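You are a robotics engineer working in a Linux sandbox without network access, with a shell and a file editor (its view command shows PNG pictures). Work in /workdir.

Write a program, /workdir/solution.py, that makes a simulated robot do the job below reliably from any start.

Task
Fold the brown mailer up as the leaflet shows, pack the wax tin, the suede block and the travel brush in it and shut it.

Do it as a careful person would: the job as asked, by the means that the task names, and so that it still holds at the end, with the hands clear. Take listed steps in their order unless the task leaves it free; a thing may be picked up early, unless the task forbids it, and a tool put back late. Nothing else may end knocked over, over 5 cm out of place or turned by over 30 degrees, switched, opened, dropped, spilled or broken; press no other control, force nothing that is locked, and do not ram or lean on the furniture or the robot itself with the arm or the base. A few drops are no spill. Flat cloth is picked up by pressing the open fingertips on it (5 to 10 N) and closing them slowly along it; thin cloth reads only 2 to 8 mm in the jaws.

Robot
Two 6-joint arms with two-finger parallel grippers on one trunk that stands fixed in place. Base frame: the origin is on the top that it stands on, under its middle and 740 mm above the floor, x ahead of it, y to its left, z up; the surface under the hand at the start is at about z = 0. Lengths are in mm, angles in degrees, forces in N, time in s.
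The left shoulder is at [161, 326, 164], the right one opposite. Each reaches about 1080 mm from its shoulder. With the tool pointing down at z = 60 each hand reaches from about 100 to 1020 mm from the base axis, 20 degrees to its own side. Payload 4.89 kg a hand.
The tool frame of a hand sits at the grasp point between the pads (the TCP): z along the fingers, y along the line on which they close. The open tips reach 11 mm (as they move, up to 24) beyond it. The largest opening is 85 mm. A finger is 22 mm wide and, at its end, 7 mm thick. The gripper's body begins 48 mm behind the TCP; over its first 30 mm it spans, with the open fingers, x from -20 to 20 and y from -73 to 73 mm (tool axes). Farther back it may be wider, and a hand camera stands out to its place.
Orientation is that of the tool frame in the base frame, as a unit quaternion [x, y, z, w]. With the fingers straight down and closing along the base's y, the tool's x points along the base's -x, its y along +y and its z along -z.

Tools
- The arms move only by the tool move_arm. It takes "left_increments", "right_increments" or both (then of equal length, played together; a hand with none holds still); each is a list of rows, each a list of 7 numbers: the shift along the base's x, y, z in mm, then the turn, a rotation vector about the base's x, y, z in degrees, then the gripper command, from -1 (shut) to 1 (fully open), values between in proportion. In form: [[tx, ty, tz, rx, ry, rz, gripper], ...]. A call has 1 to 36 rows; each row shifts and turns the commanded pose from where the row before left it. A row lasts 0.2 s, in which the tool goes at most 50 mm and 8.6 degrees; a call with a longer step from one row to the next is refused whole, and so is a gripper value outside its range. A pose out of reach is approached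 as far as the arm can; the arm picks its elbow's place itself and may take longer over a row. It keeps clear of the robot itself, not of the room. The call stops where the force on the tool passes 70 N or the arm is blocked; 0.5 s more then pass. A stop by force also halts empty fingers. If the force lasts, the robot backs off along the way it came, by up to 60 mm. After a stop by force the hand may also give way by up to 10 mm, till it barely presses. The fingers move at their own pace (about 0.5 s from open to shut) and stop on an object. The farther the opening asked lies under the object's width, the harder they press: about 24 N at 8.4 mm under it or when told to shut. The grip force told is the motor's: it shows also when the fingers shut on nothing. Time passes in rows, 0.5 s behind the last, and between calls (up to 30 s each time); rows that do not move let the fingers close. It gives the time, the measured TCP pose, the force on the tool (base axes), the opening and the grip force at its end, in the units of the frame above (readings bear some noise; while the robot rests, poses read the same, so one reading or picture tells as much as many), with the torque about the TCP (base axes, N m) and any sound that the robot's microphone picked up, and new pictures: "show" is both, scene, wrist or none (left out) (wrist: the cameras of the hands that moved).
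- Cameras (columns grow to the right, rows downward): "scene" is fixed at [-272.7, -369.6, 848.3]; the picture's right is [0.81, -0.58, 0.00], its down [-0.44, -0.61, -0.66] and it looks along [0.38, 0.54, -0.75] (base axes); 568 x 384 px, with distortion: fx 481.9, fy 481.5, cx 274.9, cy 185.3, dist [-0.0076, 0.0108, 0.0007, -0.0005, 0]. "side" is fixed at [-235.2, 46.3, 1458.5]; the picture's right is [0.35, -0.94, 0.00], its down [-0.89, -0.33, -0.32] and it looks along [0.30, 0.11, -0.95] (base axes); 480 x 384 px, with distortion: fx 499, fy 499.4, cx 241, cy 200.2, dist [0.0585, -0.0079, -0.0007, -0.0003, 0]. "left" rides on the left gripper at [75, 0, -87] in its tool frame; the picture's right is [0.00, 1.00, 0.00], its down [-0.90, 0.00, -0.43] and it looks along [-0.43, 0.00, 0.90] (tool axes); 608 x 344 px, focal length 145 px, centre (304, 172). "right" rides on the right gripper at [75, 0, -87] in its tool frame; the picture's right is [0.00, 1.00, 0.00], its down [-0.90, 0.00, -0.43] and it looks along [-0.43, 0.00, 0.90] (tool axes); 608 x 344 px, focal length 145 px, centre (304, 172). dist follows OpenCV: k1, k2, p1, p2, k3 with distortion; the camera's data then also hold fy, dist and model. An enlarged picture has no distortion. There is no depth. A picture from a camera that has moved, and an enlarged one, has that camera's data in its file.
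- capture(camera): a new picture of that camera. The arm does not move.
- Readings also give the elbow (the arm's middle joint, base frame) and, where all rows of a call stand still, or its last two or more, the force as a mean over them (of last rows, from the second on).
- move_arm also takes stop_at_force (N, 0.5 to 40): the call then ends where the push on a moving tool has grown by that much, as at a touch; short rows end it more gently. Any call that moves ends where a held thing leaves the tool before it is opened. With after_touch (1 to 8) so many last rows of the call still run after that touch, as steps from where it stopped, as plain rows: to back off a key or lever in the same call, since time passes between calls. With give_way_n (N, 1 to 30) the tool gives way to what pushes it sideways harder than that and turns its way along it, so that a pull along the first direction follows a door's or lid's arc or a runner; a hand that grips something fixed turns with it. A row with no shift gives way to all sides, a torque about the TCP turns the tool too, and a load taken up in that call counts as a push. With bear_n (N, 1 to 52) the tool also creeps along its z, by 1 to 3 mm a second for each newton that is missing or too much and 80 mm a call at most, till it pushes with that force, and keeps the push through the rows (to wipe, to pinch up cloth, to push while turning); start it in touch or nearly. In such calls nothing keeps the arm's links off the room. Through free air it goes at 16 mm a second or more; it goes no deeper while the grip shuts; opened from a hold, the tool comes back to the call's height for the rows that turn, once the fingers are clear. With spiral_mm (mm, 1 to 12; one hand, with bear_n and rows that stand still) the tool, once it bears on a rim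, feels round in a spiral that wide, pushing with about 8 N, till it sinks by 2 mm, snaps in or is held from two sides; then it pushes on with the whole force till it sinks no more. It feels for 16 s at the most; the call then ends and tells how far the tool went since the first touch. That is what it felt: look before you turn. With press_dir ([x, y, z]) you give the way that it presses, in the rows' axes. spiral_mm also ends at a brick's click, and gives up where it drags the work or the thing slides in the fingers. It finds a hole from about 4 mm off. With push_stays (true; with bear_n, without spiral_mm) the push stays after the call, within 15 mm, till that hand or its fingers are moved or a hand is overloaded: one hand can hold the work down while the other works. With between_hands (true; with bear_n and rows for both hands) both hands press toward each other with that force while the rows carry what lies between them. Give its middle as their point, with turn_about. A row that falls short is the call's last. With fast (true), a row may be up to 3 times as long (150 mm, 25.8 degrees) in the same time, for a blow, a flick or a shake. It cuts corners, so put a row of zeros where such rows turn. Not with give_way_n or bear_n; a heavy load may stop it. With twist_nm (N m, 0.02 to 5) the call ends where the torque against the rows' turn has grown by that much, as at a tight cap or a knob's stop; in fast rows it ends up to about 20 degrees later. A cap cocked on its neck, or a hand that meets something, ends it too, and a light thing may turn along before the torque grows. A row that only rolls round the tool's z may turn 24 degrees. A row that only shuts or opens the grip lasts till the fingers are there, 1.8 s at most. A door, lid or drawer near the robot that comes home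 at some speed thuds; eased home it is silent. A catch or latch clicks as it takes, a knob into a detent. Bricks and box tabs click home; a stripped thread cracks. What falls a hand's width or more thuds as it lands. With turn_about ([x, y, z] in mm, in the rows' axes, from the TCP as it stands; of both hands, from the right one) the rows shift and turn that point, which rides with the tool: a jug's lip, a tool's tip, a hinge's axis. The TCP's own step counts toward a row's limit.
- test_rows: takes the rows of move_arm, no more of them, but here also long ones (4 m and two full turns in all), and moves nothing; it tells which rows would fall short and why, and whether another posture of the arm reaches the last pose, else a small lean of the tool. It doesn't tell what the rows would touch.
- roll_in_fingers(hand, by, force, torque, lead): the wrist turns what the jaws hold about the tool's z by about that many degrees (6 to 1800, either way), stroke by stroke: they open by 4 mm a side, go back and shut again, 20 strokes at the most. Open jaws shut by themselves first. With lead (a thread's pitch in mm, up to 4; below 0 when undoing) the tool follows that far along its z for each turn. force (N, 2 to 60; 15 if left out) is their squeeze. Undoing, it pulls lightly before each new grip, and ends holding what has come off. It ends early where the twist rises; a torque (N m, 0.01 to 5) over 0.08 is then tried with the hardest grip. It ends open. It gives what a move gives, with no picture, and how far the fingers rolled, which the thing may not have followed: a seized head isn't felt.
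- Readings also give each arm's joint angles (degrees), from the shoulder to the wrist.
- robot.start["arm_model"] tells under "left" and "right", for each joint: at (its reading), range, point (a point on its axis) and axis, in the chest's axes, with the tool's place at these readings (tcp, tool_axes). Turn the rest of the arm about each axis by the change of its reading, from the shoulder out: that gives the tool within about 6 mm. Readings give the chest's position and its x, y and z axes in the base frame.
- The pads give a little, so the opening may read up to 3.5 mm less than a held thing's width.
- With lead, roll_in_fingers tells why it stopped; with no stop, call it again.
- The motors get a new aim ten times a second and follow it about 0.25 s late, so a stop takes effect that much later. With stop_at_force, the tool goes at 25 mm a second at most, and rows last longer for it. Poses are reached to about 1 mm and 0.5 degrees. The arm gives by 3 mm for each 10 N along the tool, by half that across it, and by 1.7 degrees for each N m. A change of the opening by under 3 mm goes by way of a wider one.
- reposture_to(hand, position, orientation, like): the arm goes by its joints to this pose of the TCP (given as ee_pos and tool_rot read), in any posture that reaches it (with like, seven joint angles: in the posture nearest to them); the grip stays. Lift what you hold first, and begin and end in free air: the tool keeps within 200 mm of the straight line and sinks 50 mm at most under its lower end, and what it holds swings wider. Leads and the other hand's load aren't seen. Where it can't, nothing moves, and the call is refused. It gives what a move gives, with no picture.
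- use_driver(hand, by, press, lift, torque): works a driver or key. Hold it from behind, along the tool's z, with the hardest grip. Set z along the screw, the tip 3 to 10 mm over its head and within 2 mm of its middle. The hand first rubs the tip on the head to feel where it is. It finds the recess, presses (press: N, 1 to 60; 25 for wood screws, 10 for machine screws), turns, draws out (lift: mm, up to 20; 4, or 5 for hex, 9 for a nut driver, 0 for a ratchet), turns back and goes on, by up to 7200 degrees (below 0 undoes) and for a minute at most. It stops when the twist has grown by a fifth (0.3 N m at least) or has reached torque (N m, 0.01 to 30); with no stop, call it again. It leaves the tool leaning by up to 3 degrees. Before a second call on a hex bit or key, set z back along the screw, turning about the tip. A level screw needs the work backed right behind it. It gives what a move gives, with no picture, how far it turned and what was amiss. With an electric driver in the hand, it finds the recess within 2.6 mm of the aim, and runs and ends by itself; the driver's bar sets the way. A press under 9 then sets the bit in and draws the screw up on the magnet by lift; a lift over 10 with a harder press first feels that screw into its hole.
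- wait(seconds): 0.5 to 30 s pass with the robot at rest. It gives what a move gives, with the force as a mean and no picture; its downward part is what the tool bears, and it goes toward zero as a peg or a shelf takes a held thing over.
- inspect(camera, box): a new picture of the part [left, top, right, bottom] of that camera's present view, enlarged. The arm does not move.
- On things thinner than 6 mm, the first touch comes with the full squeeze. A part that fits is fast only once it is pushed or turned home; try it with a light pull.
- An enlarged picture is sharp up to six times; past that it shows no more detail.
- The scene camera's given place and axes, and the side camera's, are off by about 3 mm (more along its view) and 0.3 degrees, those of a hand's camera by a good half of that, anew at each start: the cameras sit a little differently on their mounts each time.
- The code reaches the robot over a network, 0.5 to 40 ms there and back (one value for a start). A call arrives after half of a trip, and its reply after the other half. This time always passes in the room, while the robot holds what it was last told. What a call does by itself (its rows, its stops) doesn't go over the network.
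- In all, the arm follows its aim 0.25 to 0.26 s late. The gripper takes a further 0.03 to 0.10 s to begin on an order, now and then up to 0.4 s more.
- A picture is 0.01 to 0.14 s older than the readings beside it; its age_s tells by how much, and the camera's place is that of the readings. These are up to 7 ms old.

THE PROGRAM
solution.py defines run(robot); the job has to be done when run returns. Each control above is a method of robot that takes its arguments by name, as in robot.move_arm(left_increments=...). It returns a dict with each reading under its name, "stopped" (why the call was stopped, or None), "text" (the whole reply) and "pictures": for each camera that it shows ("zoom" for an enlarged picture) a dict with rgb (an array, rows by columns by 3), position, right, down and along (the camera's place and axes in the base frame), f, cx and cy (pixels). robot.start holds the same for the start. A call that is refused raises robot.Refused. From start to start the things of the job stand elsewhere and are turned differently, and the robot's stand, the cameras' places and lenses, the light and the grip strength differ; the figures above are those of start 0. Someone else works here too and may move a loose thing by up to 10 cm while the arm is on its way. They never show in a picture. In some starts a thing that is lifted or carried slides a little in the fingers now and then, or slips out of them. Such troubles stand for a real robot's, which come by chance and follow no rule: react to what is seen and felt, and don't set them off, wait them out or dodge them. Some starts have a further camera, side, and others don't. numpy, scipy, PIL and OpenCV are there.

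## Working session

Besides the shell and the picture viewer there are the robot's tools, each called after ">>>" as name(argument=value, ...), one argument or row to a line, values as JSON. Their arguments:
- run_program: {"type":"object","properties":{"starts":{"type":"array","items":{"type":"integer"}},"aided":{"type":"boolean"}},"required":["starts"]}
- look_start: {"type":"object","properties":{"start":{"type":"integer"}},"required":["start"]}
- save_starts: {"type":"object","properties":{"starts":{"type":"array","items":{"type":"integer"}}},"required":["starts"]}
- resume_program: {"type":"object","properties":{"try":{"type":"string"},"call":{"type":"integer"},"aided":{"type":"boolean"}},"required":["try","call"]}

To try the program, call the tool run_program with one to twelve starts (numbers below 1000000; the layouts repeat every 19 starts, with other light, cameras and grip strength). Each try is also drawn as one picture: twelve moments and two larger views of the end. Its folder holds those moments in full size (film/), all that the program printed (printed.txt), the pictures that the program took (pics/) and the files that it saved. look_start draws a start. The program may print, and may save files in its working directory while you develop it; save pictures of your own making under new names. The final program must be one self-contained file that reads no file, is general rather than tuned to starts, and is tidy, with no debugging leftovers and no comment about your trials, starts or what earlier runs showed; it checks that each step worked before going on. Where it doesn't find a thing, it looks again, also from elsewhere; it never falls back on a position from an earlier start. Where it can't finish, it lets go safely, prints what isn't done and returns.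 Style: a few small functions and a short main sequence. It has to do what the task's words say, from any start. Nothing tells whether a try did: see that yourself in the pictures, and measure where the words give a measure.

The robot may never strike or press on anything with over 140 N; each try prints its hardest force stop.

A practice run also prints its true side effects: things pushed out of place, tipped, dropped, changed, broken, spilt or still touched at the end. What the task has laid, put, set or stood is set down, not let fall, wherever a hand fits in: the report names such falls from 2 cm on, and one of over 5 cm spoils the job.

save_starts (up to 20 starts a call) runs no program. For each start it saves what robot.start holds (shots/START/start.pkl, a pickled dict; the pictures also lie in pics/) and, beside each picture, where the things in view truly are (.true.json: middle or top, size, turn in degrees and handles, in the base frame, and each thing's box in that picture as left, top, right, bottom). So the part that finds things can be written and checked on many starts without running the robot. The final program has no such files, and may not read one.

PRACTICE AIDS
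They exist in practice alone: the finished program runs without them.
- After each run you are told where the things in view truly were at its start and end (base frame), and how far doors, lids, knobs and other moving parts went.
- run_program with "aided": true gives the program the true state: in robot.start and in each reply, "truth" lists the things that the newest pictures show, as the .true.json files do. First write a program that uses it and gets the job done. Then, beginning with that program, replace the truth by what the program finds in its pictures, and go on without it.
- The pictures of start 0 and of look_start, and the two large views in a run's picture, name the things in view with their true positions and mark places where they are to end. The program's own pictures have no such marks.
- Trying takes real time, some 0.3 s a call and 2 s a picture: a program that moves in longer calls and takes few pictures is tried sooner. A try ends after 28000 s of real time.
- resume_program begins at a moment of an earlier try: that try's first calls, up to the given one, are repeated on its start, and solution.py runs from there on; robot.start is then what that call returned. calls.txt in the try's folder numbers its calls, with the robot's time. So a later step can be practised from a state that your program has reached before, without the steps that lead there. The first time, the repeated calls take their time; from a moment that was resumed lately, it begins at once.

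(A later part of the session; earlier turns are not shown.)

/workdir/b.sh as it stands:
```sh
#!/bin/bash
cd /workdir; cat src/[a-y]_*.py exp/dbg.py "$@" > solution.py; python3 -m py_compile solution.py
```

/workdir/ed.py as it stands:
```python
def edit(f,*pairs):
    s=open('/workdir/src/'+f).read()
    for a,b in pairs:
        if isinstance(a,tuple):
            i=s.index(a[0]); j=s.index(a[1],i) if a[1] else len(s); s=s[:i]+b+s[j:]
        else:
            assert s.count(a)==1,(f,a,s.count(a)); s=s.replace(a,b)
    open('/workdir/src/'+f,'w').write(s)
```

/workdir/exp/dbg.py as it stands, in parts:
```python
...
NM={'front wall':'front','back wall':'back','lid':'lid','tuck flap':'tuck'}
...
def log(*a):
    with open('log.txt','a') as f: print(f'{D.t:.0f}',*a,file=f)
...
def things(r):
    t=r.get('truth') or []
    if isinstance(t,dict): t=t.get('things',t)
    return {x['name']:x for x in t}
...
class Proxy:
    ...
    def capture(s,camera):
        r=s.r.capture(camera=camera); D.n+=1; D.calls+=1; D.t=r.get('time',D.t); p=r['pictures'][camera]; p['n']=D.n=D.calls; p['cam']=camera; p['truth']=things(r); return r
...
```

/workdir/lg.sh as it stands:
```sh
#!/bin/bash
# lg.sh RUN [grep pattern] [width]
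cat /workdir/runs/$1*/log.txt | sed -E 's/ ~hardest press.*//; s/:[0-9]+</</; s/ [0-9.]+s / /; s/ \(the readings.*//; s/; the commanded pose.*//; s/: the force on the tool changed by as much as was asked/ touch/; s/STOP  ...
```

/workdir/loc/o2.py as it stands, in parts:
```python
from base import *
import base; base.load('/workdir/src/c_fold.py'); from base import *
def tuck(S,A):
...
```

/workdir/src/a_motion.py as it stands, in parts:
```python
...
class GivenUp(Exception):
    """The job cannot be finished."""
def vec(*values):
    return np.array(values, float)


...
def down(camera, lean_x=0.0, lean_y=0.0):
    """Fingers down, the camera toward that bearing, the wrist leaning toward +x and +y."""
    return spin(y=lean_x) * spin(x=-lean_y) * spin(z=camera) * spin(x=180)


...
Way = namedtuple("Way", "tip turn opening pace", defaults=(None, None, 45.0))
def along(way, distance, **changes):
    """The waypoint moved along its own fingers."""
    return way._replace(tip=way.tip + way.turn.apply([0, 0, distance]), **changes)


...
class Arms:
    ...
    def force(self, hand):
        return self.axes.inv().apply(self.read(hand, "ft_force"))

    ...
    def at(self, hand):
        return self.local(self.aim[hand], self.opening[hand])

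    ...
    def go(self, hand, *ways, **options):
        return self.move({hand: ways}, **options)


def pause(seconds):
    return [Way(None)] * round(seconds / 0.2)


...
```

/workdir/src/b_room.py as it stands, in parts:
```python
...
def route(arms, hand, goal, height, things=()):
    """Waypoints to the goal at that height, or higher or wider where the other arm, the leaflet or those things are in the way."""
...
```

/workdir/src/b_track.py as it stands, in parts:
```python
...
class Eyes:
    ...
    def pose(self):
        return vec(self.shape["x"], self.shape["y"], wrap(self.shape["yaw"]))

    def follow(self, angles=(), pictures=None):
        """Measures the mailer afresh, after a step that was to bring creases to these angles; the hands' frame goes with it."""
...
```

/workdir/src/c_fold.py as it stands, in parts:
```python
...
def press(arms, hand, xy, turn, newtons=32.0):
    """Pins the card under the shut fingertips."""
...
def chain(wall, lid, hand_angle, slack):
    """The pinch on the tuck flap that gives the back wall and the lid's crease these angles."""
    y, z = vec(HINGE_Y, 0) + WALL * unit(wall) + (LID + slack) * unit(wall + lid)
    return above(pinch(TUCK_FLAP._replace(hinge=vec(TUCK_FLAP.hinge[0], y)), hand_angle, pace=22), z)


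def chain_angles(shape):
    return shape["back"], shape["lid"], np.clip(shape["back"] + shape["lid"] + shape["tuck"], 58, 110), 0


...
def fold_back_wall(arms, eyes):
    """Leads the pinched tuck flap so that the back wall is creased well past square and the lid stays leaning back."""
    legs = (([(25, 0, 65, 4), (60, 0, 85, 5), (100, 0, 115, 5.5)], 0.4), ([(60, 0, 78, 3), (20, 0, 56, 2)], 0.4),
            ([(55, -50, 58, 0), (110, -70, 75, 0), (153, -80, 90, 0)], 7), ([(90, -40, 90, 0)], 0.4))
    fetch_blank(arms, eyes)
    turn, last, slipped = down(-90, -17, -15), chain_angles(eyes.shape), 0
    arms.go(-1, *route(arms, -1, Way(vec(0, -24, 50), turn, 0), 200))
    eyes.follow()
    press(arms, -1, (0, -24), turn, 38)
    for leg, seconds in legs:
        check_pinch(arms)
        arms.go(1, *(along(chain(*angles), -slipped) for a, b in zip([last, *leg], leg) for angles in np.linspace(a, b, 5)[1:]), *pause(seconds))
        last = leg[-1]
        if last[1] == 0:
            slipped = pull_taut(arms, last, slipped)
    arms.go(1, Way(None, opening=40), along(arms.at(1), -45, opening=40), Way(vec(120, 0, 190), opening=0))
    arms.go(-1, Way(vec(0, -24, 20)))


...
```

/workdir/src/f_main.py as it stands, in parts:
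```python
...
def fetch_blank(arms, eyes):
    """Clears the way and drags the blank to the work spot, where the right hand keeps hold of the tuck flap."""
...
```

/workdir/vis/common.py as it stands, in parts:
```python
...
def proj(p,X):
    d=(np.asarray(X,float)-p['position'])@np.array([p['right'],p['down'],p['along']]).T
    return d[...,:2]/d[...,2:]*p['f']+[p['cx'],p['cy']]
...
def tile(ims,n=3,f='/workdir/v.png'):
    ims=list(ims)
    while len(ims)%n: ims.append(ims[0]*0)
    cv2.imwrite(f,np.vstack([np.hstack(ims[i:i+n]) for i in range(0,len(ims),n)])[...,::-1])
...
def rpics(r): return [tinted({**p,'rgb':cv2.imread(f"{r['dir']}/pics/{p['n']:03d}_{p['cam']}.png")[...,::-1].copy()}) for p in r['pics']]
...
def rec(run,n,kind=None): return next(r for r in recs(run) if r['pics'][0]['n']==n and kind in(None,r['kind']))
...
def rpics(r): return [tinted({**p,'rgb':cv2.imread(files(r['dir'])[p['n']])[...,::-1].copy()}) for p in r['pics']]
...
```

```bash
cd /workdir && cat > exp/chain.py <<'E'

def peek(tag,arms):
    T={}
    for c in('left','right','scene'): T.update(things(arms.robot.r.capture(camera=c)))
    P={NM[n[13:]]:t['now'] for n,t in T.items() if 'now' in t and n[13:] in NM}
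    log('PEEK',tag,[P.get(k) for k in('back','lid','tuck')],arms.force(1).round())
def fold_tray(arms,eyes):
    p0=eyes.pose(); L={(132,63):'A',(178,-49):'A',(203,14):'B',(142,94):'B',(163,-5):'C',(200,42):'C',(184,44):'D',(163,87):'D'}
    v=L[min(L,key=lambda k:np.linalg.norm(p0[:2]-k))]; log('PEEK variant',v)
    first={'A':[(25,0,65,4),(60,0,85,5),(100,0,115,5.5)],'B':[(25,0,58,4),(60,0,62,5),(100,0,90,5.5)],'C':[(25,0,58,4),(60,0,62,5),(100,0,90,5.5)],'D':[(25,0,58,6),(60,0,62,8),(100,0,90,9)]}[v]
    legs=[([first[0]],.4),([first[1]],.4),([first[2]],5 if v=='C' else .4),([(60,0,70,3+3*(v=='D')),(20,0,56,2+3*(v=='D'))],.4)]
    fetch_blank(arms, eyes)
    turn, last, slipped = down(-90, -17, -15), chain_angles(eyes.shape), 0
    arms.go(-1, *route(arms, -1, Way(vec(0, -24, 50), turn, 0), 200))
    eyes.follow()
    press(arms, -1, (0, -24), turn, 38)
    for leg, seconds in legs:
        arms.go(1, *(along(chain(*angles), -slipped) for a, b in zip([last, *leg], leg) for angles in np.linspace(a, b, 5)[1:]), *pause(seconds))
        last = leg[-1]; peek(last,arms)
    arms.go(1, Way(None, opening=85), along(arms.at(1), -50, opening=85),*pause(1)); peek('free',arms)
    raise GivenUp('exp')
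def let_go(arms): pass
E
./b.sh exp/chain.py
```

```text
(no output)
```

>>> run_program(
  starts=[115,116,117,118,120,124,126,132],
  aided=true,
)

```text
start 115: the program ran to its end; ended at 137 s after 84 calls; force stops 0; side effects: care box is still touched; picture: runs/039_start115/film.png
truly, at the start (base frame, mm): brown mailer middle [132.0, 63.0, 1.0], turned -86.0 degrees; wax tin middle [81.0, -286.0, 9.0], turned -180.0 degrees; brown mailer inside top [136.0, 63.0, 2.0], turned -86.0 degrees; suede block middle [24.0, 269.0, 8.0], turned 140.0 degrees; travel brush middle [289.0, -278.0, 11.0], turned 122.0 degrees; mailer leaflet middle [493.0, 354.0, 133.0], turned -77.0 degrees; brown mailer tuck flap middle [365.0, 80.0, 1.0], turned to -0.0 degrees (shut 90.0, open 0.0); brown mailer left lid wing middle [283.0, 175.0, 1.0], turned to 0.0 degrees (shut 90.0, open 0.0); brown mailer lid middle [290.0, 74.0, 1.0], turned to -0.0 degrees (shut 90.0, open 0.0); brown mailer right lid wing middle [297.0, -26.0, 1.0], turned to 0.0 degrees (shut 90.0, open 0.0)
truly, at the end (base frame, mm): brown mailer middle [241.0, -17.0, 1.0], turned -90.0 degrees; wax tin middle [81.0, -286.0, 9.0], turned -180.0 degrees; brown mailer inside top [245.0, -17.0, 2.0], turned -90.0 degrees; suede block middle [346.0, 285.0, 8.0], turned 135.0 degrees; travel brush middle [339.0, -301.0, 11.0], turned 90.0 degrees; brown mailer front wall middle [162.0, -17.0, 2.0], turned to 1.4 degrees (shut 90.0, open 0.0); brown mailer tuck flap middle [442.0, -17.0, 97.0], turned to 34.5 degrees (shut 90.0, open 0.0); brown mailer left front ear middle [163.0, 87.0, 2.0], turned to 0.2 degrees (shut 90.0, open 0.0); brown mailer back wall middle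 [317.0, -17.0, 16.0], turned to 27.9 degrees (shut 90.0, open 0.0); brown mailer left outer wall middle [241.0, 100.0, 1.0], turned to 0.2 degrees (shut 90.0, open 0.0); brown mailer right front ear middle [163.0, -122.0, 2.0], turned to 0.4 degrees (shut 90.0, open 0.0); brown mailer lid middle [386.0, -17.0, 52.0], turned to -1.0 degrees (shut 90.0, open 0.0); brown mailer right outer wall middle [241.0, -134.0, 1.0], turned to 0.4 degrees (shut 90.0, open 0.0); brown mailer right lid wing middle [387.0, -117.0, 52.0], turned to 0.4 degrees (shut 90.0, open 0.0); brown mailer left back ear middle [315.0, 88.0, 15.0], turned to 0.2 degrees (shut 90.0, open 0.0); brown mailer left wall top middle [241.0, 133.0, 1.0], turned to -0.0 degrees (shut 90.0, open 0.0)
truly, parts that move: brown mailer tuck flap turns from 90 (shut) to 0 (open) degrees: -0 at the start, -0 to 58.7 on the way, 34.5 at the end; brown mailer left lid wing turns from 90 (shut) to 0 (open) degrees: 0 at the start, 0 to 0.3 on the way, 0.3 at the end; brown mailer lid turns from 90 (shut) to 0 (open) degrees: -0 at the start, -1 to 6.1 on the way, -1 at the end; brown mailer right lid wing turns from 90 (shut) to 0 (open) degrees: 0 at the start, 0 to 0.4 on the way, 0.4 at the end; brown mailer left back ear turns from 90 (shut) to 0 (open) degrees: 0 at the start, 0 to 0.3 on the way, 0.2 at the end; brown mailer back wall turns from 90 (shut) to 0 (open) degrees: -0 at the start, -0.1 to 94.2 on the way, 27.9 at the end; brown mailer right back ear turns from 90 (shut) to 0 (open) degrees: 0 at the start, 0 to 0.5 on the way, 0.4 at the end; brown mailer right inner wall turns from 90 (shut) to 0 (open) degrees: -0 at the start, -0 to -0 on the way, -0 at the end
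Not finished: exp

start 116: the program ran to its end; ended at 135 s after 85 calls; force stops 0; side effects: care box is still touched; picture: runs/039_start116/film.png
truly, at the start (base frame, mm): brown mailer middle [178.0, -49.0, 1.0], turned -85.0 degrees; wax tin middle [40.0, -263.0, 9.0], turned -80.0 degrees; brown mailer inside top [182.0, -48.0, 2.0], turned -85.0 degrees; suede block middle [199.0, 252.0, 8.0], turned -19.0 degrees; travel brush middle [308.0, -275.0, 11.0], turned 135.0 degrees; brown mailer tuck flap middle [410.0, -28.0, 1.0], turned to -0.0 degrees (shut 90.0, open 0.0); brown mailer lid middle [336.0, -35.0, 1.0], turned to -0.0 degrees (shut 90.0, open 0.0); brown mailer left lid wing middle [327.0, 65.0, 1.0], turned to 0.0 degrees (shut 90.0, open 0.0); brown mailer right lid wing middle [345.0, -135.0, 1.0], turned to 0.0 degrees (shut 90.0, open 0.0); brown mailer back wall middle [258.0, -42.0, 1.0], turned to -0.0 degrees (shut 90.0, open 0.0); brown mailer left back ear middle [247.0, 62.0, 1.0], turned to 0.0 degrees (shut 90.0, open 0.0); brown mailer right back ear middle [265.0, -146.0, 1.0], turned to 0.0 degrees (shut 90.0, open 0.0); brown mailer left outer wall middle [168.0, 68.0, 1.0], turned to -0.0 degrees (shut 90.0, open 0.0); brown mailer right outer wall middle [189.0, -165.0, 1.0], turned to -0.0 degrees (shut 90.0, open 0.0); brown mailer left wall top middle [165.0, 101.0, 1.0], turned to -0.0 degrees (shut 90.0, open 0.0); brown mailer right wall top middle [191.0, -198.0, 1.0], turned to -0.0 degrees (shut 90.0, open 0.0)
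truly, at the end (base frame, mm): brown mailer middle [242.0, -18.0, 1.0], turned -90.0 degrees; wax tin middle [40.0, -263.0, 9.0], turned -80.0 degrees; brown mailer inside top [246.0, -18.0, 2.0], turned -90.0 degrees; suede block middle [279.0, 284.0, 8.0], turned 2.0 degrees; travel brush middle [341.0, -299.0, 11.0], turned -90.0 degrees; brown mailer front wall middle [163.0, -19.0, 2.0], turned to 1.4 degrees (shut 90.0, open 0.0); brown mailer tuck flap middle [444.0, -17.0, 97.0], turned to 33.9 degrees (shut 90.0, open 0.0); brown mailer back wall middle [319.0, -17.0, 16.0], turned to 27.7 degrees (shut 90.0, open 0.0); brown mailer left front ear middle [164.0, 86.0, 2.0], turned to 0.1 degrees (shut 90.0, open 0.0); brown mailer left outer wall middle [242.0, 99.0, 1.0], turned to 0.1 degrees (shut 90.0, open 0.0); brown mailer right front ear middle [166.0, -123.0, 2.0], turned to 0.2 degrees (shut 90.0, open 0.0); brown mailer lid middle [388.0, -17.0, 51.0], turned to -0.8 degrees (shut 90.0, open 0.0); brown mailer right outer wall middle [243.0, -135.0, 1.0], turned to 0.2 degrees (shut 90.0, open 0.0); brown mailer right lid wing middle [389.0, -117.0, 52.0], turned to 0.4 degrees (shut 90.0, open 0.0); brown mailer left back ear middle [316.0, 87.0, 15.0], turned to 0.3 degrees (shut 90.0, open 0.0); brown mailer left wall top middle [241.0, 132.0, 1.0], turned to -0.0 degrees (shut 90.0, open 0.0)
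truly, parts that move: brown mailer tuck flap turns from 90 (shut) to 0 (open) degrees: -0 at the start, -0 to 61.5 on the way, 33.9 at the end; brown mailer lid turns from 90 (shut) to 0 (open) degrees: -0 at the start, -0.8 to 6.1 on the way, -0.8 at the end; brown mailer left lid wing turns from 90 (shut) to 0 (open) degrees: 0 at the start, 0 to 0.3 on the way, 0.3 at the end; brown mailer right lid wing turns from 90 (shut) to 0 (open) degrees: 0 at the start, 0 to 0.5 on the way, 0.4 at the end; brown mailer back wall turns from 90 (shut) to 0 (open) degrees: -0 at the start, -0.1 to 93.5 on the way, 27.7 at the end; brown mailer left back ear turns from 90 (shut) to 0 (open) degrees: 0 at the start, 0 to 0.3 on the way, 0.3 at the end; brown mailer right back ear turns from 90 (shut) to 0 (open) degrees: 0 at the start, 0 to 0.4 on the way, 0.4 at the end; brown mailer left outer wall turns from 90 (shut) to 0 (open) degrees: -0 at the start, -0 to 0.1 on the way, 0.1 at the end
Not finished: exp

start 117: the program ran to its end; ended at 144 s after 86 calls; force stops 0; side effects: care box is still touched; picture: runs/039_start117/film.png
truly, at the start (base frame, mm): brown mailer middle [203.0, 14.0, 1.0], turned -86.0 degrees; brown mailer inside top [207.0, 14.0, 2.0], turned -86.0 degrees; suede block middle [81.0, 182.0, 8.0], turned 167.0 degrees; travel brush middle [217.0, -138.0, 13.0], turned 168.0 degrees; brown mailer tuck flap middle [436.0, 29.0, 1.0], turned to -0.0 degrees (shut 90.0, open 0.0); brown mailer left lid wing middle [354.0, 125.0, 1.0], turned to 0.0 degrees (shut 90.0, open 0.0); brown mailer lid middle [361.0, 24.0, 1.0], turned to -0.0 degrees (shut 90.0, open 0.0); mailer leaflet middle [514.0, 441.0, 133.0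], turned -81.0 degrees; brown mailer right lid wing middle [368.0, -76.0, 1.0], turned to 0.0 degrees (shut 90.0, open 0.0); brown mailer left back ear middle [274.0, 123.0, 1.0], turned to 0.0 degrees (shut 90.0, open 0.0); brown mailer back wall middle [283.0, 19.0, 1.0], turned to -0.0 degrees (shut 90.0, open 0.0); brown mailer right inner wall middle [215.0, -169.0, 1.0], turned to 0.0 degrees (shut 90.0, open 0.0); brown mailer right back ear middle [288.0, -85.0, 1.0], turned to 0.0 degrees (shut 90.0, open 0.0)
truly, at the end (base frame, mm): brown mailer middle [243.0, -17.0, 1.0], turned -89.0 degrees; wax tin middle [69.0, -250.0, 9.0], turned -54.0 degrees; brown mailer inside top [247.0, -17.0, 2.0], turned -89.0 degrees; suede block middle [299.0, 339.0, 8.0], turned -44.0 degrees; travel brush middle [341.0, -299.0, 11.0], turned -90.0 degrees; brown mailer front wall middle [164.0, -18.0, 2.0], turned to 1.4 degrees (shut 90.0, open 0.0); brown mailer tuck flap middle [449.0, -15.0, 95.0], turned to 17.9 degrees (shut 90.0, open 0.0); brown mailer left front ear middle [164.0, 86.0, 2.0], turned to 0.2 degrees (shut 90.0, open 0.0); brown mailer back wall middle [319.0, -16.0, 16.0], turned to 27.8 degrees (shut 90.0, open 0.0); brown mailer left outer wall middle [241.0, 100.0, 1.0], turned to 0.2 degrees (shut 90.0, open 0.0); brown mailer right front ear middle [166.0, -123.0, 2.0], turned to 0.1 degrees (shut 90.0, open 0.0); brown mailer lid middle [388.0, -16.0, 52.0], turned to 0.2 degrees (shut 90.0, open 0.0); brown mailer right outer wall middle [244.0, -134.0, 1.0], turned to 0.1 degrees (shut 90.0, open 0.0); brown mailer left back ear middle [316.0, 88.0, 15.0], turned to 0.3 degrees (shut 90.0, open 0.0); brown mailer right lid wing middle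 [389.0, -116.0, 53.0], turned to 0.4 degrees (shut 90.0, open 0.0); brown mailer left wall top middle [241.0, 133.0, 1.0], turned to -0.0 degrees (shut 90.0, open 0.0)
truly, parts that move: brown mailer tuck flap turns from 90 (shut) to 0 (open) degrees: -0 at the start, -11.9 to 58.1 on the way, 17.9 at the end; brown mailer left lid wing turns from 90 (shut) to 0 (open) degrees: 0 at the start, 0 to 0.3 on the way, 0.3 at the end; brown mailer lid turns from 90 (shut) to 0 (open) degrees: -0 at the start, -0 to 5.2 on the way, 0.2 at the end; brown mailer right lid wing turns from 90 (shut) to 0 (open) degrees: 0 at the start, 0 to 0.4 on the way, 0.4 at the end; brown mailer left back ear turns from 90 (shut) to 0 (open) degrees: 0 at the start, 0 to 0.3 on the way, 0.3 at the end; brown mailer back wall turns from 90 (shut) to 0 (open) degrees: -0 at the start, -0.1 to 93.6 on the way, 27.8 at the end; brown mailer right inner wall turns from 90 (shut) to 0 (open) degrees: 0 at the start, 0 to 0 on the way, -0 at the end; brown mailer right back ear turns from 90 (shut) to 0 (open) degrees: 0 at the start, 0 to 0.4 on the way, 0.4 at the end
Not finished: exp

start 118: the program ran to its end; ended at 156 s after 95 calls; force stops 0; side effects: care box is still touched; picture: runs/039_start118/film.png
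truly, at the start (base frame, mm): brown mailer middle [142.0, 94.0, 1.0], turned -98.0 degrees; wax tin middle [285.0, -159.0, 9.0], turned -108.0 degrees; brown mailer inside top [146.0, 93.0, 2.0], turned -98.0 degrees; suede block middle [294.0, 257.0, 8.0], turned -54.0 degrees; travel brush middle [129.0, -193.0, 11.0], turned 142.0 degrees; mailer leaflet middle [487.0, 505.0, 133.0], turned -83.0 degrees; brown mailer left lid wing middle [313.0, 171.0, 1.0], turned to 0.0 degrees (shut 90.0, open 0.0); brown mailer tuck flap middle [373.0, 61.0, 1.0], turned to -0.0 degrees (shut 90.0, open 0.0); brown mailer lid middle [299.0, 72.0, 1.0], turned to -0.0 degrees (shut 90.0, open 0.0); brown mailer left back ear middle [234.0, 186.0, 1.0], turned to 0.0 degrees (shut 90.0, open 0.0); brown mailer right lid wing middle [285.0, -28.0, 1.0], turned to 0.0 degrees (shut 90.0, open 0.0)
truly, at the end (base frame, mm): brown mailer middle [241.0, -18.0, 1.0], turned -90.0 degrees; wax tin middle [341.0, -278.0, 9.0], turned -108.0 degrees; brown mailer inside top [245.0, -18.0, 2.0], turned -90.0 degrees; suede block middle [340.0, 300.0, 8.0], turned -45.0 degrees; travel brush middle [440.0, -240.0, 11.0], turned -90.0 degrees; brown mailer front wall middle [162.0, -18.0, 2.0], turned to 1.4 degrees (shut 90.0, open 0.0); brown mailer tuck flap middle [447.0, -18.0, 95.0], turned to 19.2 degrees (shut 90.0, open 0.0); brown mailer back wall middle [317.0, -18.0, 16.0], turned to 27.8 degrees (shut 90.0, open 0.0); brown mailer left front ear middle [164.0, 86.0, 2.0], turned to 0.1 degrees (shut 90.0, open 0.0); brown mailer left outer wall middle [241.0, 99.0, 1.0], turned to 0.1 degrees (shut 90.0, open 0.0); brown mailer right front ear middle [164.0, -123.0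, 2.0], turned to 0.2 degrees (shut 90.0, open 0.0); brown mailer lid middle [387.0, -18.0, 52.0], turned to 0.1 degrees (shut 90.0, open 0.0); brown mailer right outer wall middle [241.0, -135.0, 1.0], turned to 0.2 degrees (shut 90.0, open 0.0); brown mailer right lid wing middle [387.0, -119.0, 52.0], turned to 0.4 degrees (shut 90.0, open 0.0); brown mailer left back ear middle [316.0, 86.0, 15.0], turned to 0.2 degrees (shut 90.0, open 0.0); brown mailer left wall top middle [242.0, 132.0, 1.0], turned to -0.0 degrees (shut 90.0, open 0.0)
truly, parts that move: brown mailer left lid wing turns from 90 (shut) to 0 (open) degrees: 0 at the start, 0 to 0.3 on the way, 0.3 at the end; brown mailer tuck flap turns from 90 (shut) to 0 (open) degrees: -0 at the start, -11.7 to 58.2 on the way, 19.2 at the end; brown mailer lid turns from 90 (shut) to 0 (open) degrees: -0 at the start, -0 to 5.4 on the way, 0.1 at the end; brown mailer left back ear turns from 90 (shut) to 0 (open) degrees: 0 at the start, 0 to 0.3 on the way, 0.2 at the end; brown mailer right lid wing turns from 90 (shut) to 0 (open) degrees: 0 at the start, 0 to 0.4 on the way, 0.4 at the end; brown mailer back wall turns from 90 (shut) to 0 (open) degrees: -0 at the start, -0.1 to 93.5 on the way, 27.8 at the end; brown mailer left outer wall turns from 90 (shut) to 0 (open) degrees: -0 at the start, -0.1 to 0.1 on the way, 0.1 at the end; brown mailer right back ear turns from 90 (shut) to 0 (open) degrees: 0 at the start, 0 to 0.4 on the way, 0.4 at the end
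Not finished: exp

start 120: the program ran to its end; ended at 116 s after 74 calls; force stops 0; side effects: care box is still touched; picture: runs/039_start120/film.png
truly, at the start (base frame, mm): brown mailer middle [163.0, -5.0, 1.0], turned -83.0 degrees; wax tin middle [376.0, -193.0, 9.0], turned -117.0 degrees; brown mailer inside top [167.0, -5.0, 2.0], turned -83.0 degrees; suede block middle [61.0, 273.0, 8.0], turned -143.0 degrees; travel brush middle [38.0, -258.0, 11.0], turned -72.0 degrees; brown mailer tuck flap middle [395.0, 24.0, 1.0], turned to -0.0 degrees (shut 90.0, open 0.0); brown mailer left lid wing middle [308.0, 114.0, 1.0], turned to 0.0 degrees (shut 90.0, open 0.0)
truly, at the end (base frame, mm): brown mailer middle [241.0, -19.0, 1.0], turned -90.0 degrees; wax tin middle [340.0, -280.0, 9.0], turned -117.0 degrees; brown mailer inside top [245.0, -19.0, 2.0], turned -90.0 degrees; suede block middle [61.0, 273.0, 8.0], turned -143.0 degrees; travel brush middle [38.0, -258.0, 11.0], turned -72.0 degrees; brown mailer front wall middle [162.0, -18.0, 2.0], turned to 1.4 degrees (shut 90.0, open 0.0); brown mailer tuck flap middle [444.0, -19.0, 102.0], turned to 16.2 degrees (shut 90.0, open 0.0); brown mailer back wall middle [317.0, -19.0, 17.0], turned to 30.9 degrees (shut 90.0, open 0.0); brown mailer left front ear middle [164.0, 86.0, 2.0], turned to 0.2 degrees (shut 90.0, open 0.0); brown mailer left outer wall middle [242.0, 98.0, 1.0], turned to 0.2 degrees (shut 90.0, open 0.0); brown mailer right front ear middle [163.0, -123.0, 2.0], turned to 0.1 degrees (shut 90.0, open 0.0); brown mailer lid middle [384.0, -19.0, 57.0], turned to -0.3 degrees (shut 90.0, open 0.0); brown mailer right outer wall middle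 [241.0, -136.0, 1.0], turned to 0.1 degrees (shut 90.0, open 0.0); brown mailer left back ear middle [315.0, 86.0, 16.0], turned to 0.2 degrees (shut 90.0, open 0.0); brown mailer right lid wing middle [384.0, -120.0, 57.0], turned to 0.4 degrees (shut 90.0, open 0.0); brown mailer left wall top middle [242.0, 132.0, 1.0], turned to -0.0 degrees (shut 90.0, open 0.0)
truly, parts that move: brown mailer tuck flap turns from 90 (shut) to 0 (open) degrees: -0 at the start, -12.1 to 57.9 on the way, 16.2 at the end; brown mailer left lid wing turns from 90 (shut) to 0 (open) degrees: 0 at the start, 0 to 0.2 on the way, 0.2 at the end; brown mailer right back ear turns from 90 (shut) to 0 (open) degrees: 0 at the start, 0 to 0.4 on the way, 0.4 at the end; brown mailer left back ear turns from 90 (shut) to 0 (open) degrees: 0 at the start, 0 to 0.2 on the way, 0.2 at the end; brown mailer right lid wing turns from 90 (shut) to 0 (open) degrees: 0 at the start, 0 to 0.4 on the way, 0.4 at the end; brown mailer right wall top turns from 90 (shut) to 0 (open) degrees: -0 at the start, -0 to -0 on the way, -0 at the end; brown mailer right inner wall turns from 90 (shut) to 0 (open) degrees: -0 at the start, -0 to -0 on the way, -0 at the end; brown mailer right outer wall turns from 90 (shut) to 0 (open) degrees: -0 at the start, -0 to 0.1 on the way, 0.1 at the end
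Not finished: exp

start 124: the program ran to its end; ended at 121 s after 74 calls; force stops 0; side effects: care box is still touched; picture: runs/039_start124/film.png
truly, at the start (base frame, mm): brown mailer middle [200.0, 42.0, 1.0], turned -90.0 degrees; wax tin middle [120.0, -162.0, 9.0], turned -101.0 degrees; brown mailer inside top [204.0, 42.0, 2.0], turned -90.0 degrees; suede block middle [181.0, 374.0, 8.0], turned 127.0 degrees; travel brush middle [28.0, -180.0, 11.0], turned -127.0 degrees; mailer leaflet middle [475.0, 472.0, 133.0], turned -90.0 degrees; brown mailer right lid wing middle [358.0, -58.0, 1.0], turned to 0.0 degrees (shut 90.0, open 0.0); brown mailer tuck flap middle [433.0, 42.0, 1.0], turned to -0.0 degrees (shut 90.0, open 0.0); brown mailer lid middle [358.0, 42.0, 1.0], turned to -0.0 degrees (shut 90.0, open 0.0); brown mailer right back ear middle [277.0, -62.0, 1.0], turned to 0.0 degrees (shut 90.0, open 0.0); brown mailer back wall middle [279.0, 42.0, 1.0], turned to -0.0 degrees (shut 90.0, open 0.0); brown mailer left lid wing middle [358.0, 143.0, 1.0], turned to 0.0 degrees (shut 90.0, open 0.0); brown mailer right inner wall middle [200.0, -141.0, 1.0], turned to -0.0 degrees (shut 90.0, open 0.0); brown mailer right wall top middle [200.0, -108.0, 1.0], turned to -0.0 degrees (shut 90.0, open 0.0); brown mailer right outer wall middle [200.0, -75.0, 1.0], turned to -0.0 degrees (shut 90.0, open 0.0)
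truly, at the end (base frame, mm): brown mailer middle [241.0, -16.0, 1.0], turned -90.0 degrees; wax tin middle [339.0, -280.0, 9.0], turned 170.0 degrees; brown mailer inside top [245.0, -16.0, 2.0], turned -90.0 degrees; suede block middle [181.0, 374.0, 8.0], turned 127.0 degrees; travel brush middle [28.0, -180.0, 11.0], turned -127.0 degrees; brown mailer front wall middle [162.0, -16.0, 2.0], turned to 1.4 degrees (shut 90.0, open 0.0); brown mailer tuck flap middle [444.0, -15.0, 102.0], turned to 12.9 degrees (shut 90.0, open 0.0); brown mailer back wall middle [317.0, -16.0, 17.0], turned to 31.1 degrees (shut 90.0, open 0.0); brown mailer left front ear middle [164.0, 89.0, 2.0], turned to 0.2 degrees (shut 90.0, open 0.0); brown mailer left outer wall middle [241.0, 101.0, 1.0], turned to 0.2 degrees (shut 90.0, open 0.0); brown mailer right front ear middle [164.0, -120.0, 2.0], turned to 0.1 degrees (shut 90.0, open 0.0); brown mailer lid middle [384.0, -16.0, 58.0], turned to 0.1 degrees (shut 90.0, open 0.0); brown mailer right outer wall middle [242.0, -133.0, 1.0], turned to 0.1 degrees (shut 90.0, open 0.0); brown mailer left back ear middle [315.0, 89.0, 16.0], turned to 0.2 degrees (shut 90.0, open 0.0); brown mailer right lid wing middle [384.0, -116.0, 58.0], turned to 0.4 degrees (shut 90.0, open 0.0); brown mailer left wall top middle [241.0, 135.0, 1.0], turned to -0.0 degrees (shut 90.0, open 0.0)
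truly, parts that move: brown mailer right lid wing turns from 90 (shut) to 0 (open) degrees: 0 at the start, 0 to 0.4 on the way, 0.4 at the end; brown mailer tuck flap turns from 90 (shut) to 0 (open) degrees: -0 at the start, -13.1 to 58.3 on the way, 12.9 at the end; brown mailer lid turns from 90 (shut) to 0 (open) degrees: -0 at the start, -0 to 6.6 on the way, 0.1 at the end; brown mailer right back ear turns from 90 (shut) to 0 (open) degrees: 0 at the start, 0 to 0.4 on the way, 0.4 at the end; brown mailer back wall turns from 90 (shut) to 0 (open) degrees: -0 at the start, -0.1 to 95.1 on the way, 31.1 at the end; brown mailer left lid wing turns from 90 (shut) to 0 (open) degrees: 0 at the start, 0 to 0.3 on the way, 0.3 at the end; brown mailer right inner wall turns from 90 (shut) to 0 (open) degrees: -0 at the start, -0 to -0 on the way, -0 at the end; brown mailer right wall top turns from 90 (shut) to 0 (open) degrees: -0 at the start, -0 to -0 on the way, -0 at the end
Not finished: exp

start 126: the program ran to its end; ended at 145 s after 85 calls; force stops 0; side effects: care box is still touched; picture: runs/039_start126/film.png
truly, at the start (base frame, mm): brown mailer middle [184.0, 44.0, 1.0], turned -92.0 degrees; wax tin middle [62.0, -213.0, 9.0], turned 104.0 degrees; brown mailer inside top [188.0, 43.0, 2.0], turned -92.0 degrees; suede block middle [199.0, 245.0, 10.0], turned 164.0 degrees; travel brush middle [187.0, -145.0, 13.0], turned 49.0 degrees; mailer leaflet middle [445.0, 458.0, 133.0], turned -94.0 degrees; brown mailer left lid wing middle [345.0, 139.0, 1.0], turned to 0.0 degrees (shut 90.0, open 0.0); brown mailer tuck flap middle [417.0, 36.0, 1.0], turned to -0.0 degrees (shut 90.0, open 0.0); brown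 mailer lid middle [342.0, 38.0, 1.0], turned to -0.0 degrees (shut 90.0, open 0.0); brown mailer left back ear middle [265.0, 145.0, 1.0], turned to 0.0 degrees (shut 90.0, open 0.0); brown mailer right lid wing middle [339.0, -62.0, 1.0], turned to 0.0 degrees (shut 90.0, open 0.0); brown mailer back wall middle [263.0, 41.0, 1.0], turned to -0.0 degrees (shut 90.0, open 0.0); brown mailer left inner wall middle [190.0, 226.0, 1.0], turned to -0.0 degrees (shut 90.0, open 0.0); brown mailer left wall top middle [189.0, 194.0, 1.0], turned to -0.0 degrees (shut 90.0, open 0.0); brown mailer left outer wall middle [188.0, 161.0, 1.0], turned to -0.0 degrees (shut 90.0, open 0.0); brown mailer right back ear middle [258.0, -63.0, 1.0], turned to 0.0 degrees (shut 90.0, open 0.0)
truly, at the end (base frame, mm): brown mailer middle [242.0, -16.0, 1.0], turned -90.0 degrees; wax tin middle [62.0, -213.0, 9.0], turned 104.0 degrees; brown mailer inside top [246.0, -16.0, 2.0], turned -90.0 degrees; suede block middle [279.0, 620.0, 8.0], turned 42.0 degrees; travel brush middle [340.0, -302.0, 11.0], turned 90.0 degrees; brown mailer front wall middle [163.0, -17.0, 2.0], turned to 1.4 degrees (shut 90.0, open 0.0); brown mailer tuck flap middle [449.0, -15.0, 93.0], turned to 19.2 degrees (shut 90.0, open 0.0); brown mailer back wall middle [318.0, -16.0, 15.0], turned to 27.4 degrees (shut 90.0, open 0.0); brown mailer left front ear middle [164.0, 88.0, 2.0], turned to 0.2 degrees (shut 90.0, open 0.0); brown mailer left outer wall middle [241.0, 101.0, 1.0], turned to 0.2 degrees (shut 90.0, open 0.0); brown mailer right front ear middle [164.0, -121.0, 2.0], turned to 0.2 degrees (shut 90.0, open 0.0); brown mailer right outer wall middle [242.0, -133.0, 1.0], turned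 to 0.2 degrees (shut 90.0, open 0.0); brown mailer lid middle [387.0, -16.0, 51.0], turned to -0.1 degrees (shut 90.0, open 0.0); brown mailer left back ear middle [316.0, 89.0, 15.0], turned to 0.2 degrees (shut 90.0, open 0.0); brown mailer right lid wing middle [388.0, -116.0, 52.0], turned to 0.4 degrees (shut 90.0, open 0.0); brown mailer left wall top middle [241.0, 134.0, 1.0], turned to -0.2 degrees (shut 90.0, open 0.0)
truly, parts that move: brown mailer left lid wing turns from 90 (shut) to 0 (open) degrees: 0 at the start, 0 to 0.2 on the way, 0.2 at the end; brown mailer tuck flap turns from 90 (shut) to 0 (open) degrees: -0 at the start, -11.5 to 59 on the way, 19.2 at the end; brown mailer lid turns from 90 (shut) to 0 (open) degrees: -0 at the start, -0.1 to 4.7 on the way, -0.1 at the end; brown mailer left back ear turns from 90 (shut) to 0 (open) degrees: 0 at the start, 0 to 0.2 on the way, 0.2 at the end; brown mailer right lid wing turns from 90 (shut) to 0 (open) degrees: 0 at the start, 0 to 0.4 on the way, 0.4 at the end; brown mailer back wall turns from 90 (shut) to 0 (open) degrees: -0 at the start, -0.1 to 92.4 on the way, 27.4 at the end; brown mailer left inner wall turns from 90 (shut) to 0 (open) degrees: -0 at the start, -0 to 0.1 on the way, 0.1 at the end; brown mailer left wall top turns from 90 (shut) to 0 (open) degrees: -0 at the start, -0.2 to -0 on the way, -0.2 at the end
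Not finished: exp

start 132: the program ran to its end; ended at 147 s after 100 calls; force stops 0; side effects: none; picture: runs/039_start132/film.png
truly, at the start (base frame, mm): brown mailer middle [163.0, 87.0, 1.0], turned -98.0 degrees; wax tin middle [214.0, -307.0, 9.0], turned 135.0 degrees; brown mailer inside top [167.0, 87.0, 2.0], turned -98.0 degrees; suede block middle [220.0, 367.0, 8.0], turned -56.0 degrees; travel brush middle [356.0, -197.0, 11.0], turned -60.0 degrees; mailer leaflet middle [459.0, 447.0, 133.0], turned -94.0 degrees; brown mailer tuck flap middle [394.0, 55.0, 1.0], turned to -0.0 degrees (shut 90.0, open 0.0); brown mailer right lid wing middle [306.0, -34.0, 1.0], turned to 0.0 degrees (shut 90.0, open 0.0); brown mailer lid middle [320.0, 65.0, 1.0], turned to -0.0 degrees (shut 90.0, open 0.0); brown mailer left lid wing middle [334.0, 165.0, 1.0], turned to 0.0 degrees (shut 90.0, open 0.0); brown mailer right back ear middle [226.0, -27.0, 1.0], turned to 0.0 degrees (shut 90.0, open 0.0); brown mailer left back ear middle [255.0, 180.0, 1.0], turned to 0.0 degrees (shut 90.0, open 0.0); brown mailer back wall middle [242.0, 76.0, 1.0], turned to -0.0 degrees (shut 90.0, open 0.0)
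truly, at the end (base frame, mm): brown mailer middle [163.0, 87.0, 1.0], turned -98.0 degrees; wax tin middle [214.0, -307.0, 9.0], turned 135.0 degrees; brown mailer inside top [167.0, 87.0, 2.0], turned -98.0 degrees; suede block middle [220.0, 367.0, 8.0], turned -56.0 degrees; travel brush middle [334.0, -269.0, 14.0], turned 28.0 degrees; mailer leaflet middle [459.0, 447.0, 133.0], turned -94.0 degrees; brown mailer left lid wing middle [334.0, 165.0, 1.0], turned to 0.0 degrees (shut 90.0, open 0.0); brown mailer left back ear middle [255.0, 180.0, 1.0], turned to 0.0 degrees (shut 90.0, open 0.0); brown mailer left inner wall middle [189.0, 268.0, 1.0], turned to -0.0 degrees (shut 90.0, open 0.0); brown mailer left wall top middle [184.0, 236.0, 1.0], turned to -0.0 degrees (shut 90.0, open 0.0); brown mailer left outer wall middle [179.0, 203.0, 1.0], turned to -0.0 degrees (shut 90.0, open 0.0); brown mailer lid middle [320.0, 65.0, 1.0], turned to -0.0 degrees (shut 90.0, open 0.0); brown mailer tuck flap middle [394.0, 55.0, 1.0], turned to -0.0 degrees (shut 90.0, open 0.0); brown mailer back wall middle [242.0, 76.0, 1.0], turned to -0.0 degrees (shut 90.0, open 0.0); brown mailer left front ear middle [101.0, 201.0, 1.0], turned to -0.0 degrees (shut 90.0, open 0.0); brown mailer right lid wing middle [306.0, -34.0, 1.0], turned to 0.0 degrees (shut 90.0, open 0.0)
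truly, parts that move: brown mailer tuck flap turns from 90 (shut) to 0 (open) degrees: -0 at the start, -0 to -0 on the way, -0 at the end; brown mailer right lid wing turns from 90 (shut) to 0 (open) degrees: 0 at the start, 0 to 0 on the way, 0 at the end; brown mailer lid turns from 90 (shut) to 0 (open) degrees: -0 at the start, -0 to -0 on the way, -0 at the end; brown mailer left lid wing turns from 90 (shut) to 0 (open) degrees: 0 at the start, 0 to 0 on the way, 0 at the end; brown mailer right back ear turns from 90 (shut) to 0 (open) degrees: 0 at the start, 0 to 0 on the way, 0 at the end; brown mailer left back ear turns from 90 (shut) to 0 (open) degrees: 0 at the start, 0 to 0 on the way, 0 at the end; brown mailer back wall turns from 90 (shut) to 0 (open) degrees: -0 at the start, -0 to -0 on the way, -0 at the end; brown mailer left outer wall turns from 90 (shut) to 0 (open) degrees: -0 at the start, -0 to -0 on the way, -0 at the end
Not finished: the travel brush could not be moved
```

```bash
cd /workdir && for d in runs/039_start*; do n=${d#runs/}; echo -n "${n/039_start/} "; grep PEEK $d/log.txt | sed -E 's/^[0-9]+ PEEK //; s/^\([^)]*\) //; s/\. /,/g; s/ +/ /g' | tr '\n' '|'; echo; done
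```

```text
115 variant A|[20.2, 5.9, 36.9] [ 1,-5,-4.]|[53.3, 6.1, 22.9] [-2,-0,-3.]|[94.2, 4.9, 12.6] [ 4, 2,-4.]|[21.2, -0.9, 34.7] [-1,-5,-3.]|free [27.9, -1.0, 34.5] [-1, 1,-0.]|
116 variant A|[21.6, 6.0, 36.7] [-0,-5,-3.]|[52.6, 6.1, 23.5] [-3,-1,-5.]|[93.5, 4.6, 13.3] [-5, 2,-4.]|[21.1, -0.8, 35.0] [-2,-7,-2.]|free [27.7, -0.8, 33.9] [-1, 0,-1.]|
117 variant B|[21.6, 5.2, 29.8] [-0,-8,-4.]|[52.7, 5.2, 0.6] [ 4,-2,-5.]|[93.6, 4.3, -11.9] [ 3, 1,-5.]|[21.3, 0.2, 33.8] [-1,-7,-4.]|free [27.8, 0.2, 17.9] [ 0,-0, 0.]|
118 variant B|[21.2, 5.4, 30.3] [-2,-6,-4.]|[52.4, 5.1, 1.0] [ 1,-1,-5.]|[93.5, 4.5, -11.7] [-2, 1,-5.]|[20.7, 0.1, 34.2] [-1,-6,-2.]|free [27.8, 0.1, 19.2] [-0, 0,-0.]|
120 variant C|[20.8, 6.6, 29.7] [ 0,-6,-4.]|[52.5, 6.1, 0.2] [-1,-1,-5.]|[94.1, 4.3, -12.1] [ 0, 1,-3.]|[20.9, -0.2, 34.2] [ 0,-5,-2.]|free [30.9, -0.3, 16.2] [ 1, 0,-0.]|
124 variant C|[21.5, 6.6, 29.4] [-0,-5,-2.]|[53.9, 4.9, 0.2] [-1,-2,-6.]|[95.1, 4.2, -13.1] [ 3, 2,-4.]|[20.9, 0.1, 34.0] [-1,-3,-1.]|free [31.1, 0.1, 12.9] [-0,-1, 0.]|
126 variant D|[18.4, 4.4, 31.3] [ 1,-9,-5.]|[51.0, 4.7, 2.0] [ 0,-3,-6.]|[92.3, 3.9, -11.4] [ 1, 2,-5.]|[20.5, -0.1, 33.2] [ 0,-9,-3.]|free [27.4, -0.1, 19.2] [ 0,-1,-0.]|
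132 variant D|
```

```bash
cd /workdir && python3 - <<'E'
from ed import edit
edit('c_fold.py',(("    legs = (([(25","    fetch_blank(arms, eyes)"),'''    legs = (([(25, 0, 65, 4), (60, 0, 85, 5), (107, 0, 120, 5.5)], 3), ([(60, 0, 80, 3), (12, 0, 51, 2)], 0.4),
            ([(30, -30, 51, 0), (55, -50, 58, 0), (110, -70, 75, 0), (153, -80, 90, 0)], 7), ([(90, -40, 90, 0)], 0.4))
'''))
E
./lg.sh 039_start132 '.' 210 | head -42 | tail -36; echo; ./lg.sh 038_start117 '.' 210 | awk '$1>=365' | grep -v stand_by | head -30
```

```text
9 SEARCH survey<run p6 travel brush [ 355. -190.  120.] sc[0.48] err[-1.  7.  0.] z11
9 PEEK variant D
15   c7 stand_by<pick L[-187 153 280]
19   c8 pick<transfer R[249 228 73]
19 LOOK relocate<pick p9 travel brush [ 357.  -197.   118.5] sc[0.62, 0.73] err[ 1.   0.  -1.5] z11
20   c10 pick<transfer R[255 230 42] o54.4
24   c11 pick<transfer R[254 229 61] o28.0
27   c12 set_down<transfer R[308 233 80] e[-50.7 5.8 -9.8] o18.3 STOP row 14 (right hand): the held thing left the tool
30   c13 set_down<transfer L[-187 152 280] R[359 226 90] o18.3
35   c14 overview<search L[-78 96 299] R[218 137 300]
38   c17 overview<search L[-268 162 310] R[385 250 310]
38 SEARCH set_down<transfer p19 travel brush [ 335. -270.   30.] sc[0.46] err[ 1. -1.  2.] z14 tilt90
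41   c20 stand_by<pick L[-186 153 280]
45   c21 pick<transfer R[330 217 73]
45 LOOK relocate<pick p22 travel brush None sc[0.24, 0.3]
48   c23 overview<search L[-77 97 300] R[220 137 301]
50   c26 overview<search L[-268 161 308] R[386 249 311]
50 SEARCH relocate<pick p28 travel brush [ 335. -270.   30.] sc[0.41] err[ 1. -1.  2.] z14 tilt90
53   c29 stand_by<pick L[-187 153 279]
57   c30 pick<transfer R[329 218 75]
57 LOOK relocate<pick p31 travel brush None sc[0.21, 0.28]
60   c32 overview<search L[-78 97 300] R[219 137 301]
62   c35 overview<search L[-269 161 309] R[385 251 309]
62 SEARCH relocate<pick p37 travel brush [ 335. -270.   30.] sc[0.47] err[ 1. -1.  2.] z14 tilt90
65   c38 stand_by<pick L[-186 152 280]
69   c39 pick<transfer R[330 218 73]
69 LOOK relocate<pick p40 travel brush None sc[0.26, 0.33]
72   c41 overview<search L[-77 96 301] R[220 138 301]
74   c44 overview<search L[-268 162 311] R[385 251 312]
74 SEARCH relocate<pick p46 travel brush [ 335. -270.   30.] sc[0.46] err[ 1. -1.  2.] z14 tilt90
77   c47 stand_by<pick L[-187 152 280]
81   c48 pick<transfer R[330 217 75]
81 LOOK relocate<pick p49 travel brush None sc[0.26, 0.32]
84   c50 overview<search L[-78 96 300] R[220 138 301]
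86   c53 overview<search L[-268 162 310] R[385 251 311]
86 SEARCH relocate<pick p55 travel brush [ 335. -270.   30.] sc[0.44] err[ 1. -1.  2.] z14 tilt90

367   c198 roll_side<fold_side L[-82 27 30] e[1.5 -2.1 5.6] lF[5 -3 6] o6.0 rF[1 -1 20]
368   c199 roll_side<fold_side L[-82 29 18] e[1.4 -0.4 7. ] lF[4 -1 9] o6.1 rF[0 -1 20]
369   c200 push_till_click<roll_side L[-82 28 15] e[1.3 -0.7 9.1] lF[4 -1 19] o6.1 rF[2 0 20]
369   c201 push_till_click<roll_side L[-82 28 14] e[1.2 -0.8 11.2] lF[4 -2 28] o6.1 rF[1 -1 21] ~heard: click
373   c202 roll_side<fold_side L[-130 -1 132] o20.2 rF[1 0 20]
373 SEE fold<fold_tray p203 [250 -13 -85] 260/260 err[-0.9 -0.6  0.3] Lw=92 Lr=85(87) Li=94(92)
375   c205 pack<run L[-130 -3 132] o20.2 R[39 -5 131]
388   c207 pick<transfer R[209 -199 66]
388 LOOK relocate<pick p208 wax tin [  67.5 -251.     0. ] sc[1.06, 1.05] err[-1.5 -1.   0. ] z9
389   c209 pick<transfer R[215 -203 42] o78.6
393   c210 pick<transfer R[220 -206 55] o52.2
400   c211 set_down<transfer R[172 -62 129] e[-9.7 -64.3 -0.5] o42.1 STOP row 29 (right hand): the held thing left the tool
403   c212 set_down<transfer L[-253 114 280] R[190 31 86] o42.1
409   c213 overview<search L[-162 35 302] R[139 7 299]
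411   c216 overview<search L[-330 141 310] R[326 79 310]
411 SEARCH set_down<transfer p218 wax tin [ 170. -200.    0.] sc[0.3] err[-10.  -9.   0.] z26 tilt97
421   c220 pick<transfer R[175 -99 65]
421 LOOK relocate<pick p221 wax tin [ 190. -196.    0.] sc[0.45, 0.53] err[10. -5.  0.] z26 tilt97
432   c222 pick<transfer R[179 -74 190]
434   c223 pick<transfer R[179 -74 68]
434 LOOK relocate<pick p224 wax tin [ 140.  -177.5    0. ] sc[0.39, 0.48] err[-40.   13.5   0. ] z26 tilt97
444   c225 pick<transfer R[154 -118 189]
446   c226 pick<transfer R[153 -123 67] e[2.6 1.7 0.7]
446 LOOK relocate<pick p227 wax tin [ 179.5 -207.     0. ] sc[0.37, 0.46] err[ -0.5 -16.    0. ] z26 tilt97
452   c228 pick<transfer R[185 -90 67]
452 LOOK relocate<pick p229 wax tin [ 189.  -196.5    0. ] sc[0.5, 0.56] err[ 9.  -5.5  0. ] z26 tilt97
453   c230 pick<transfer R[175 -80 40] o77.8
457   c231 pick<transfer R[177 -77 57] o41.9
468   c232 pick<transfer R[179 -75 192]
469   c233 pick<transfer R[178 -76 67]
```

```bash
cd /workdir/vis && cat > t1.py <<'E'
from common import *
ims=[]
for run,ns in (('039_start132',(9,22)),('038_start117',(208,221,224,229))):
    for n in ns:
        r=rec(run,n,'close'); p=rpics(r)[0]; t=p['truth'][r['name']]; u,v=proj(p,t['centre']).astype(int); u=np.clip(u,90,518); v=np.clip(v,70,274)
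        c=lambda im: cv2.resize(im[v-70:v+70,u-90:u+90],None,fx=2,fy=2,interpolation=cv2.INTER_CUBIC)
        ims.append(np.vstack([c(p['rgb']),c(np.uint8(255*np.dstack([1-p['table']]*3)))[::2]]))
tile(ims,3)
E
python3 t1.py
```

```text
(no output)
```

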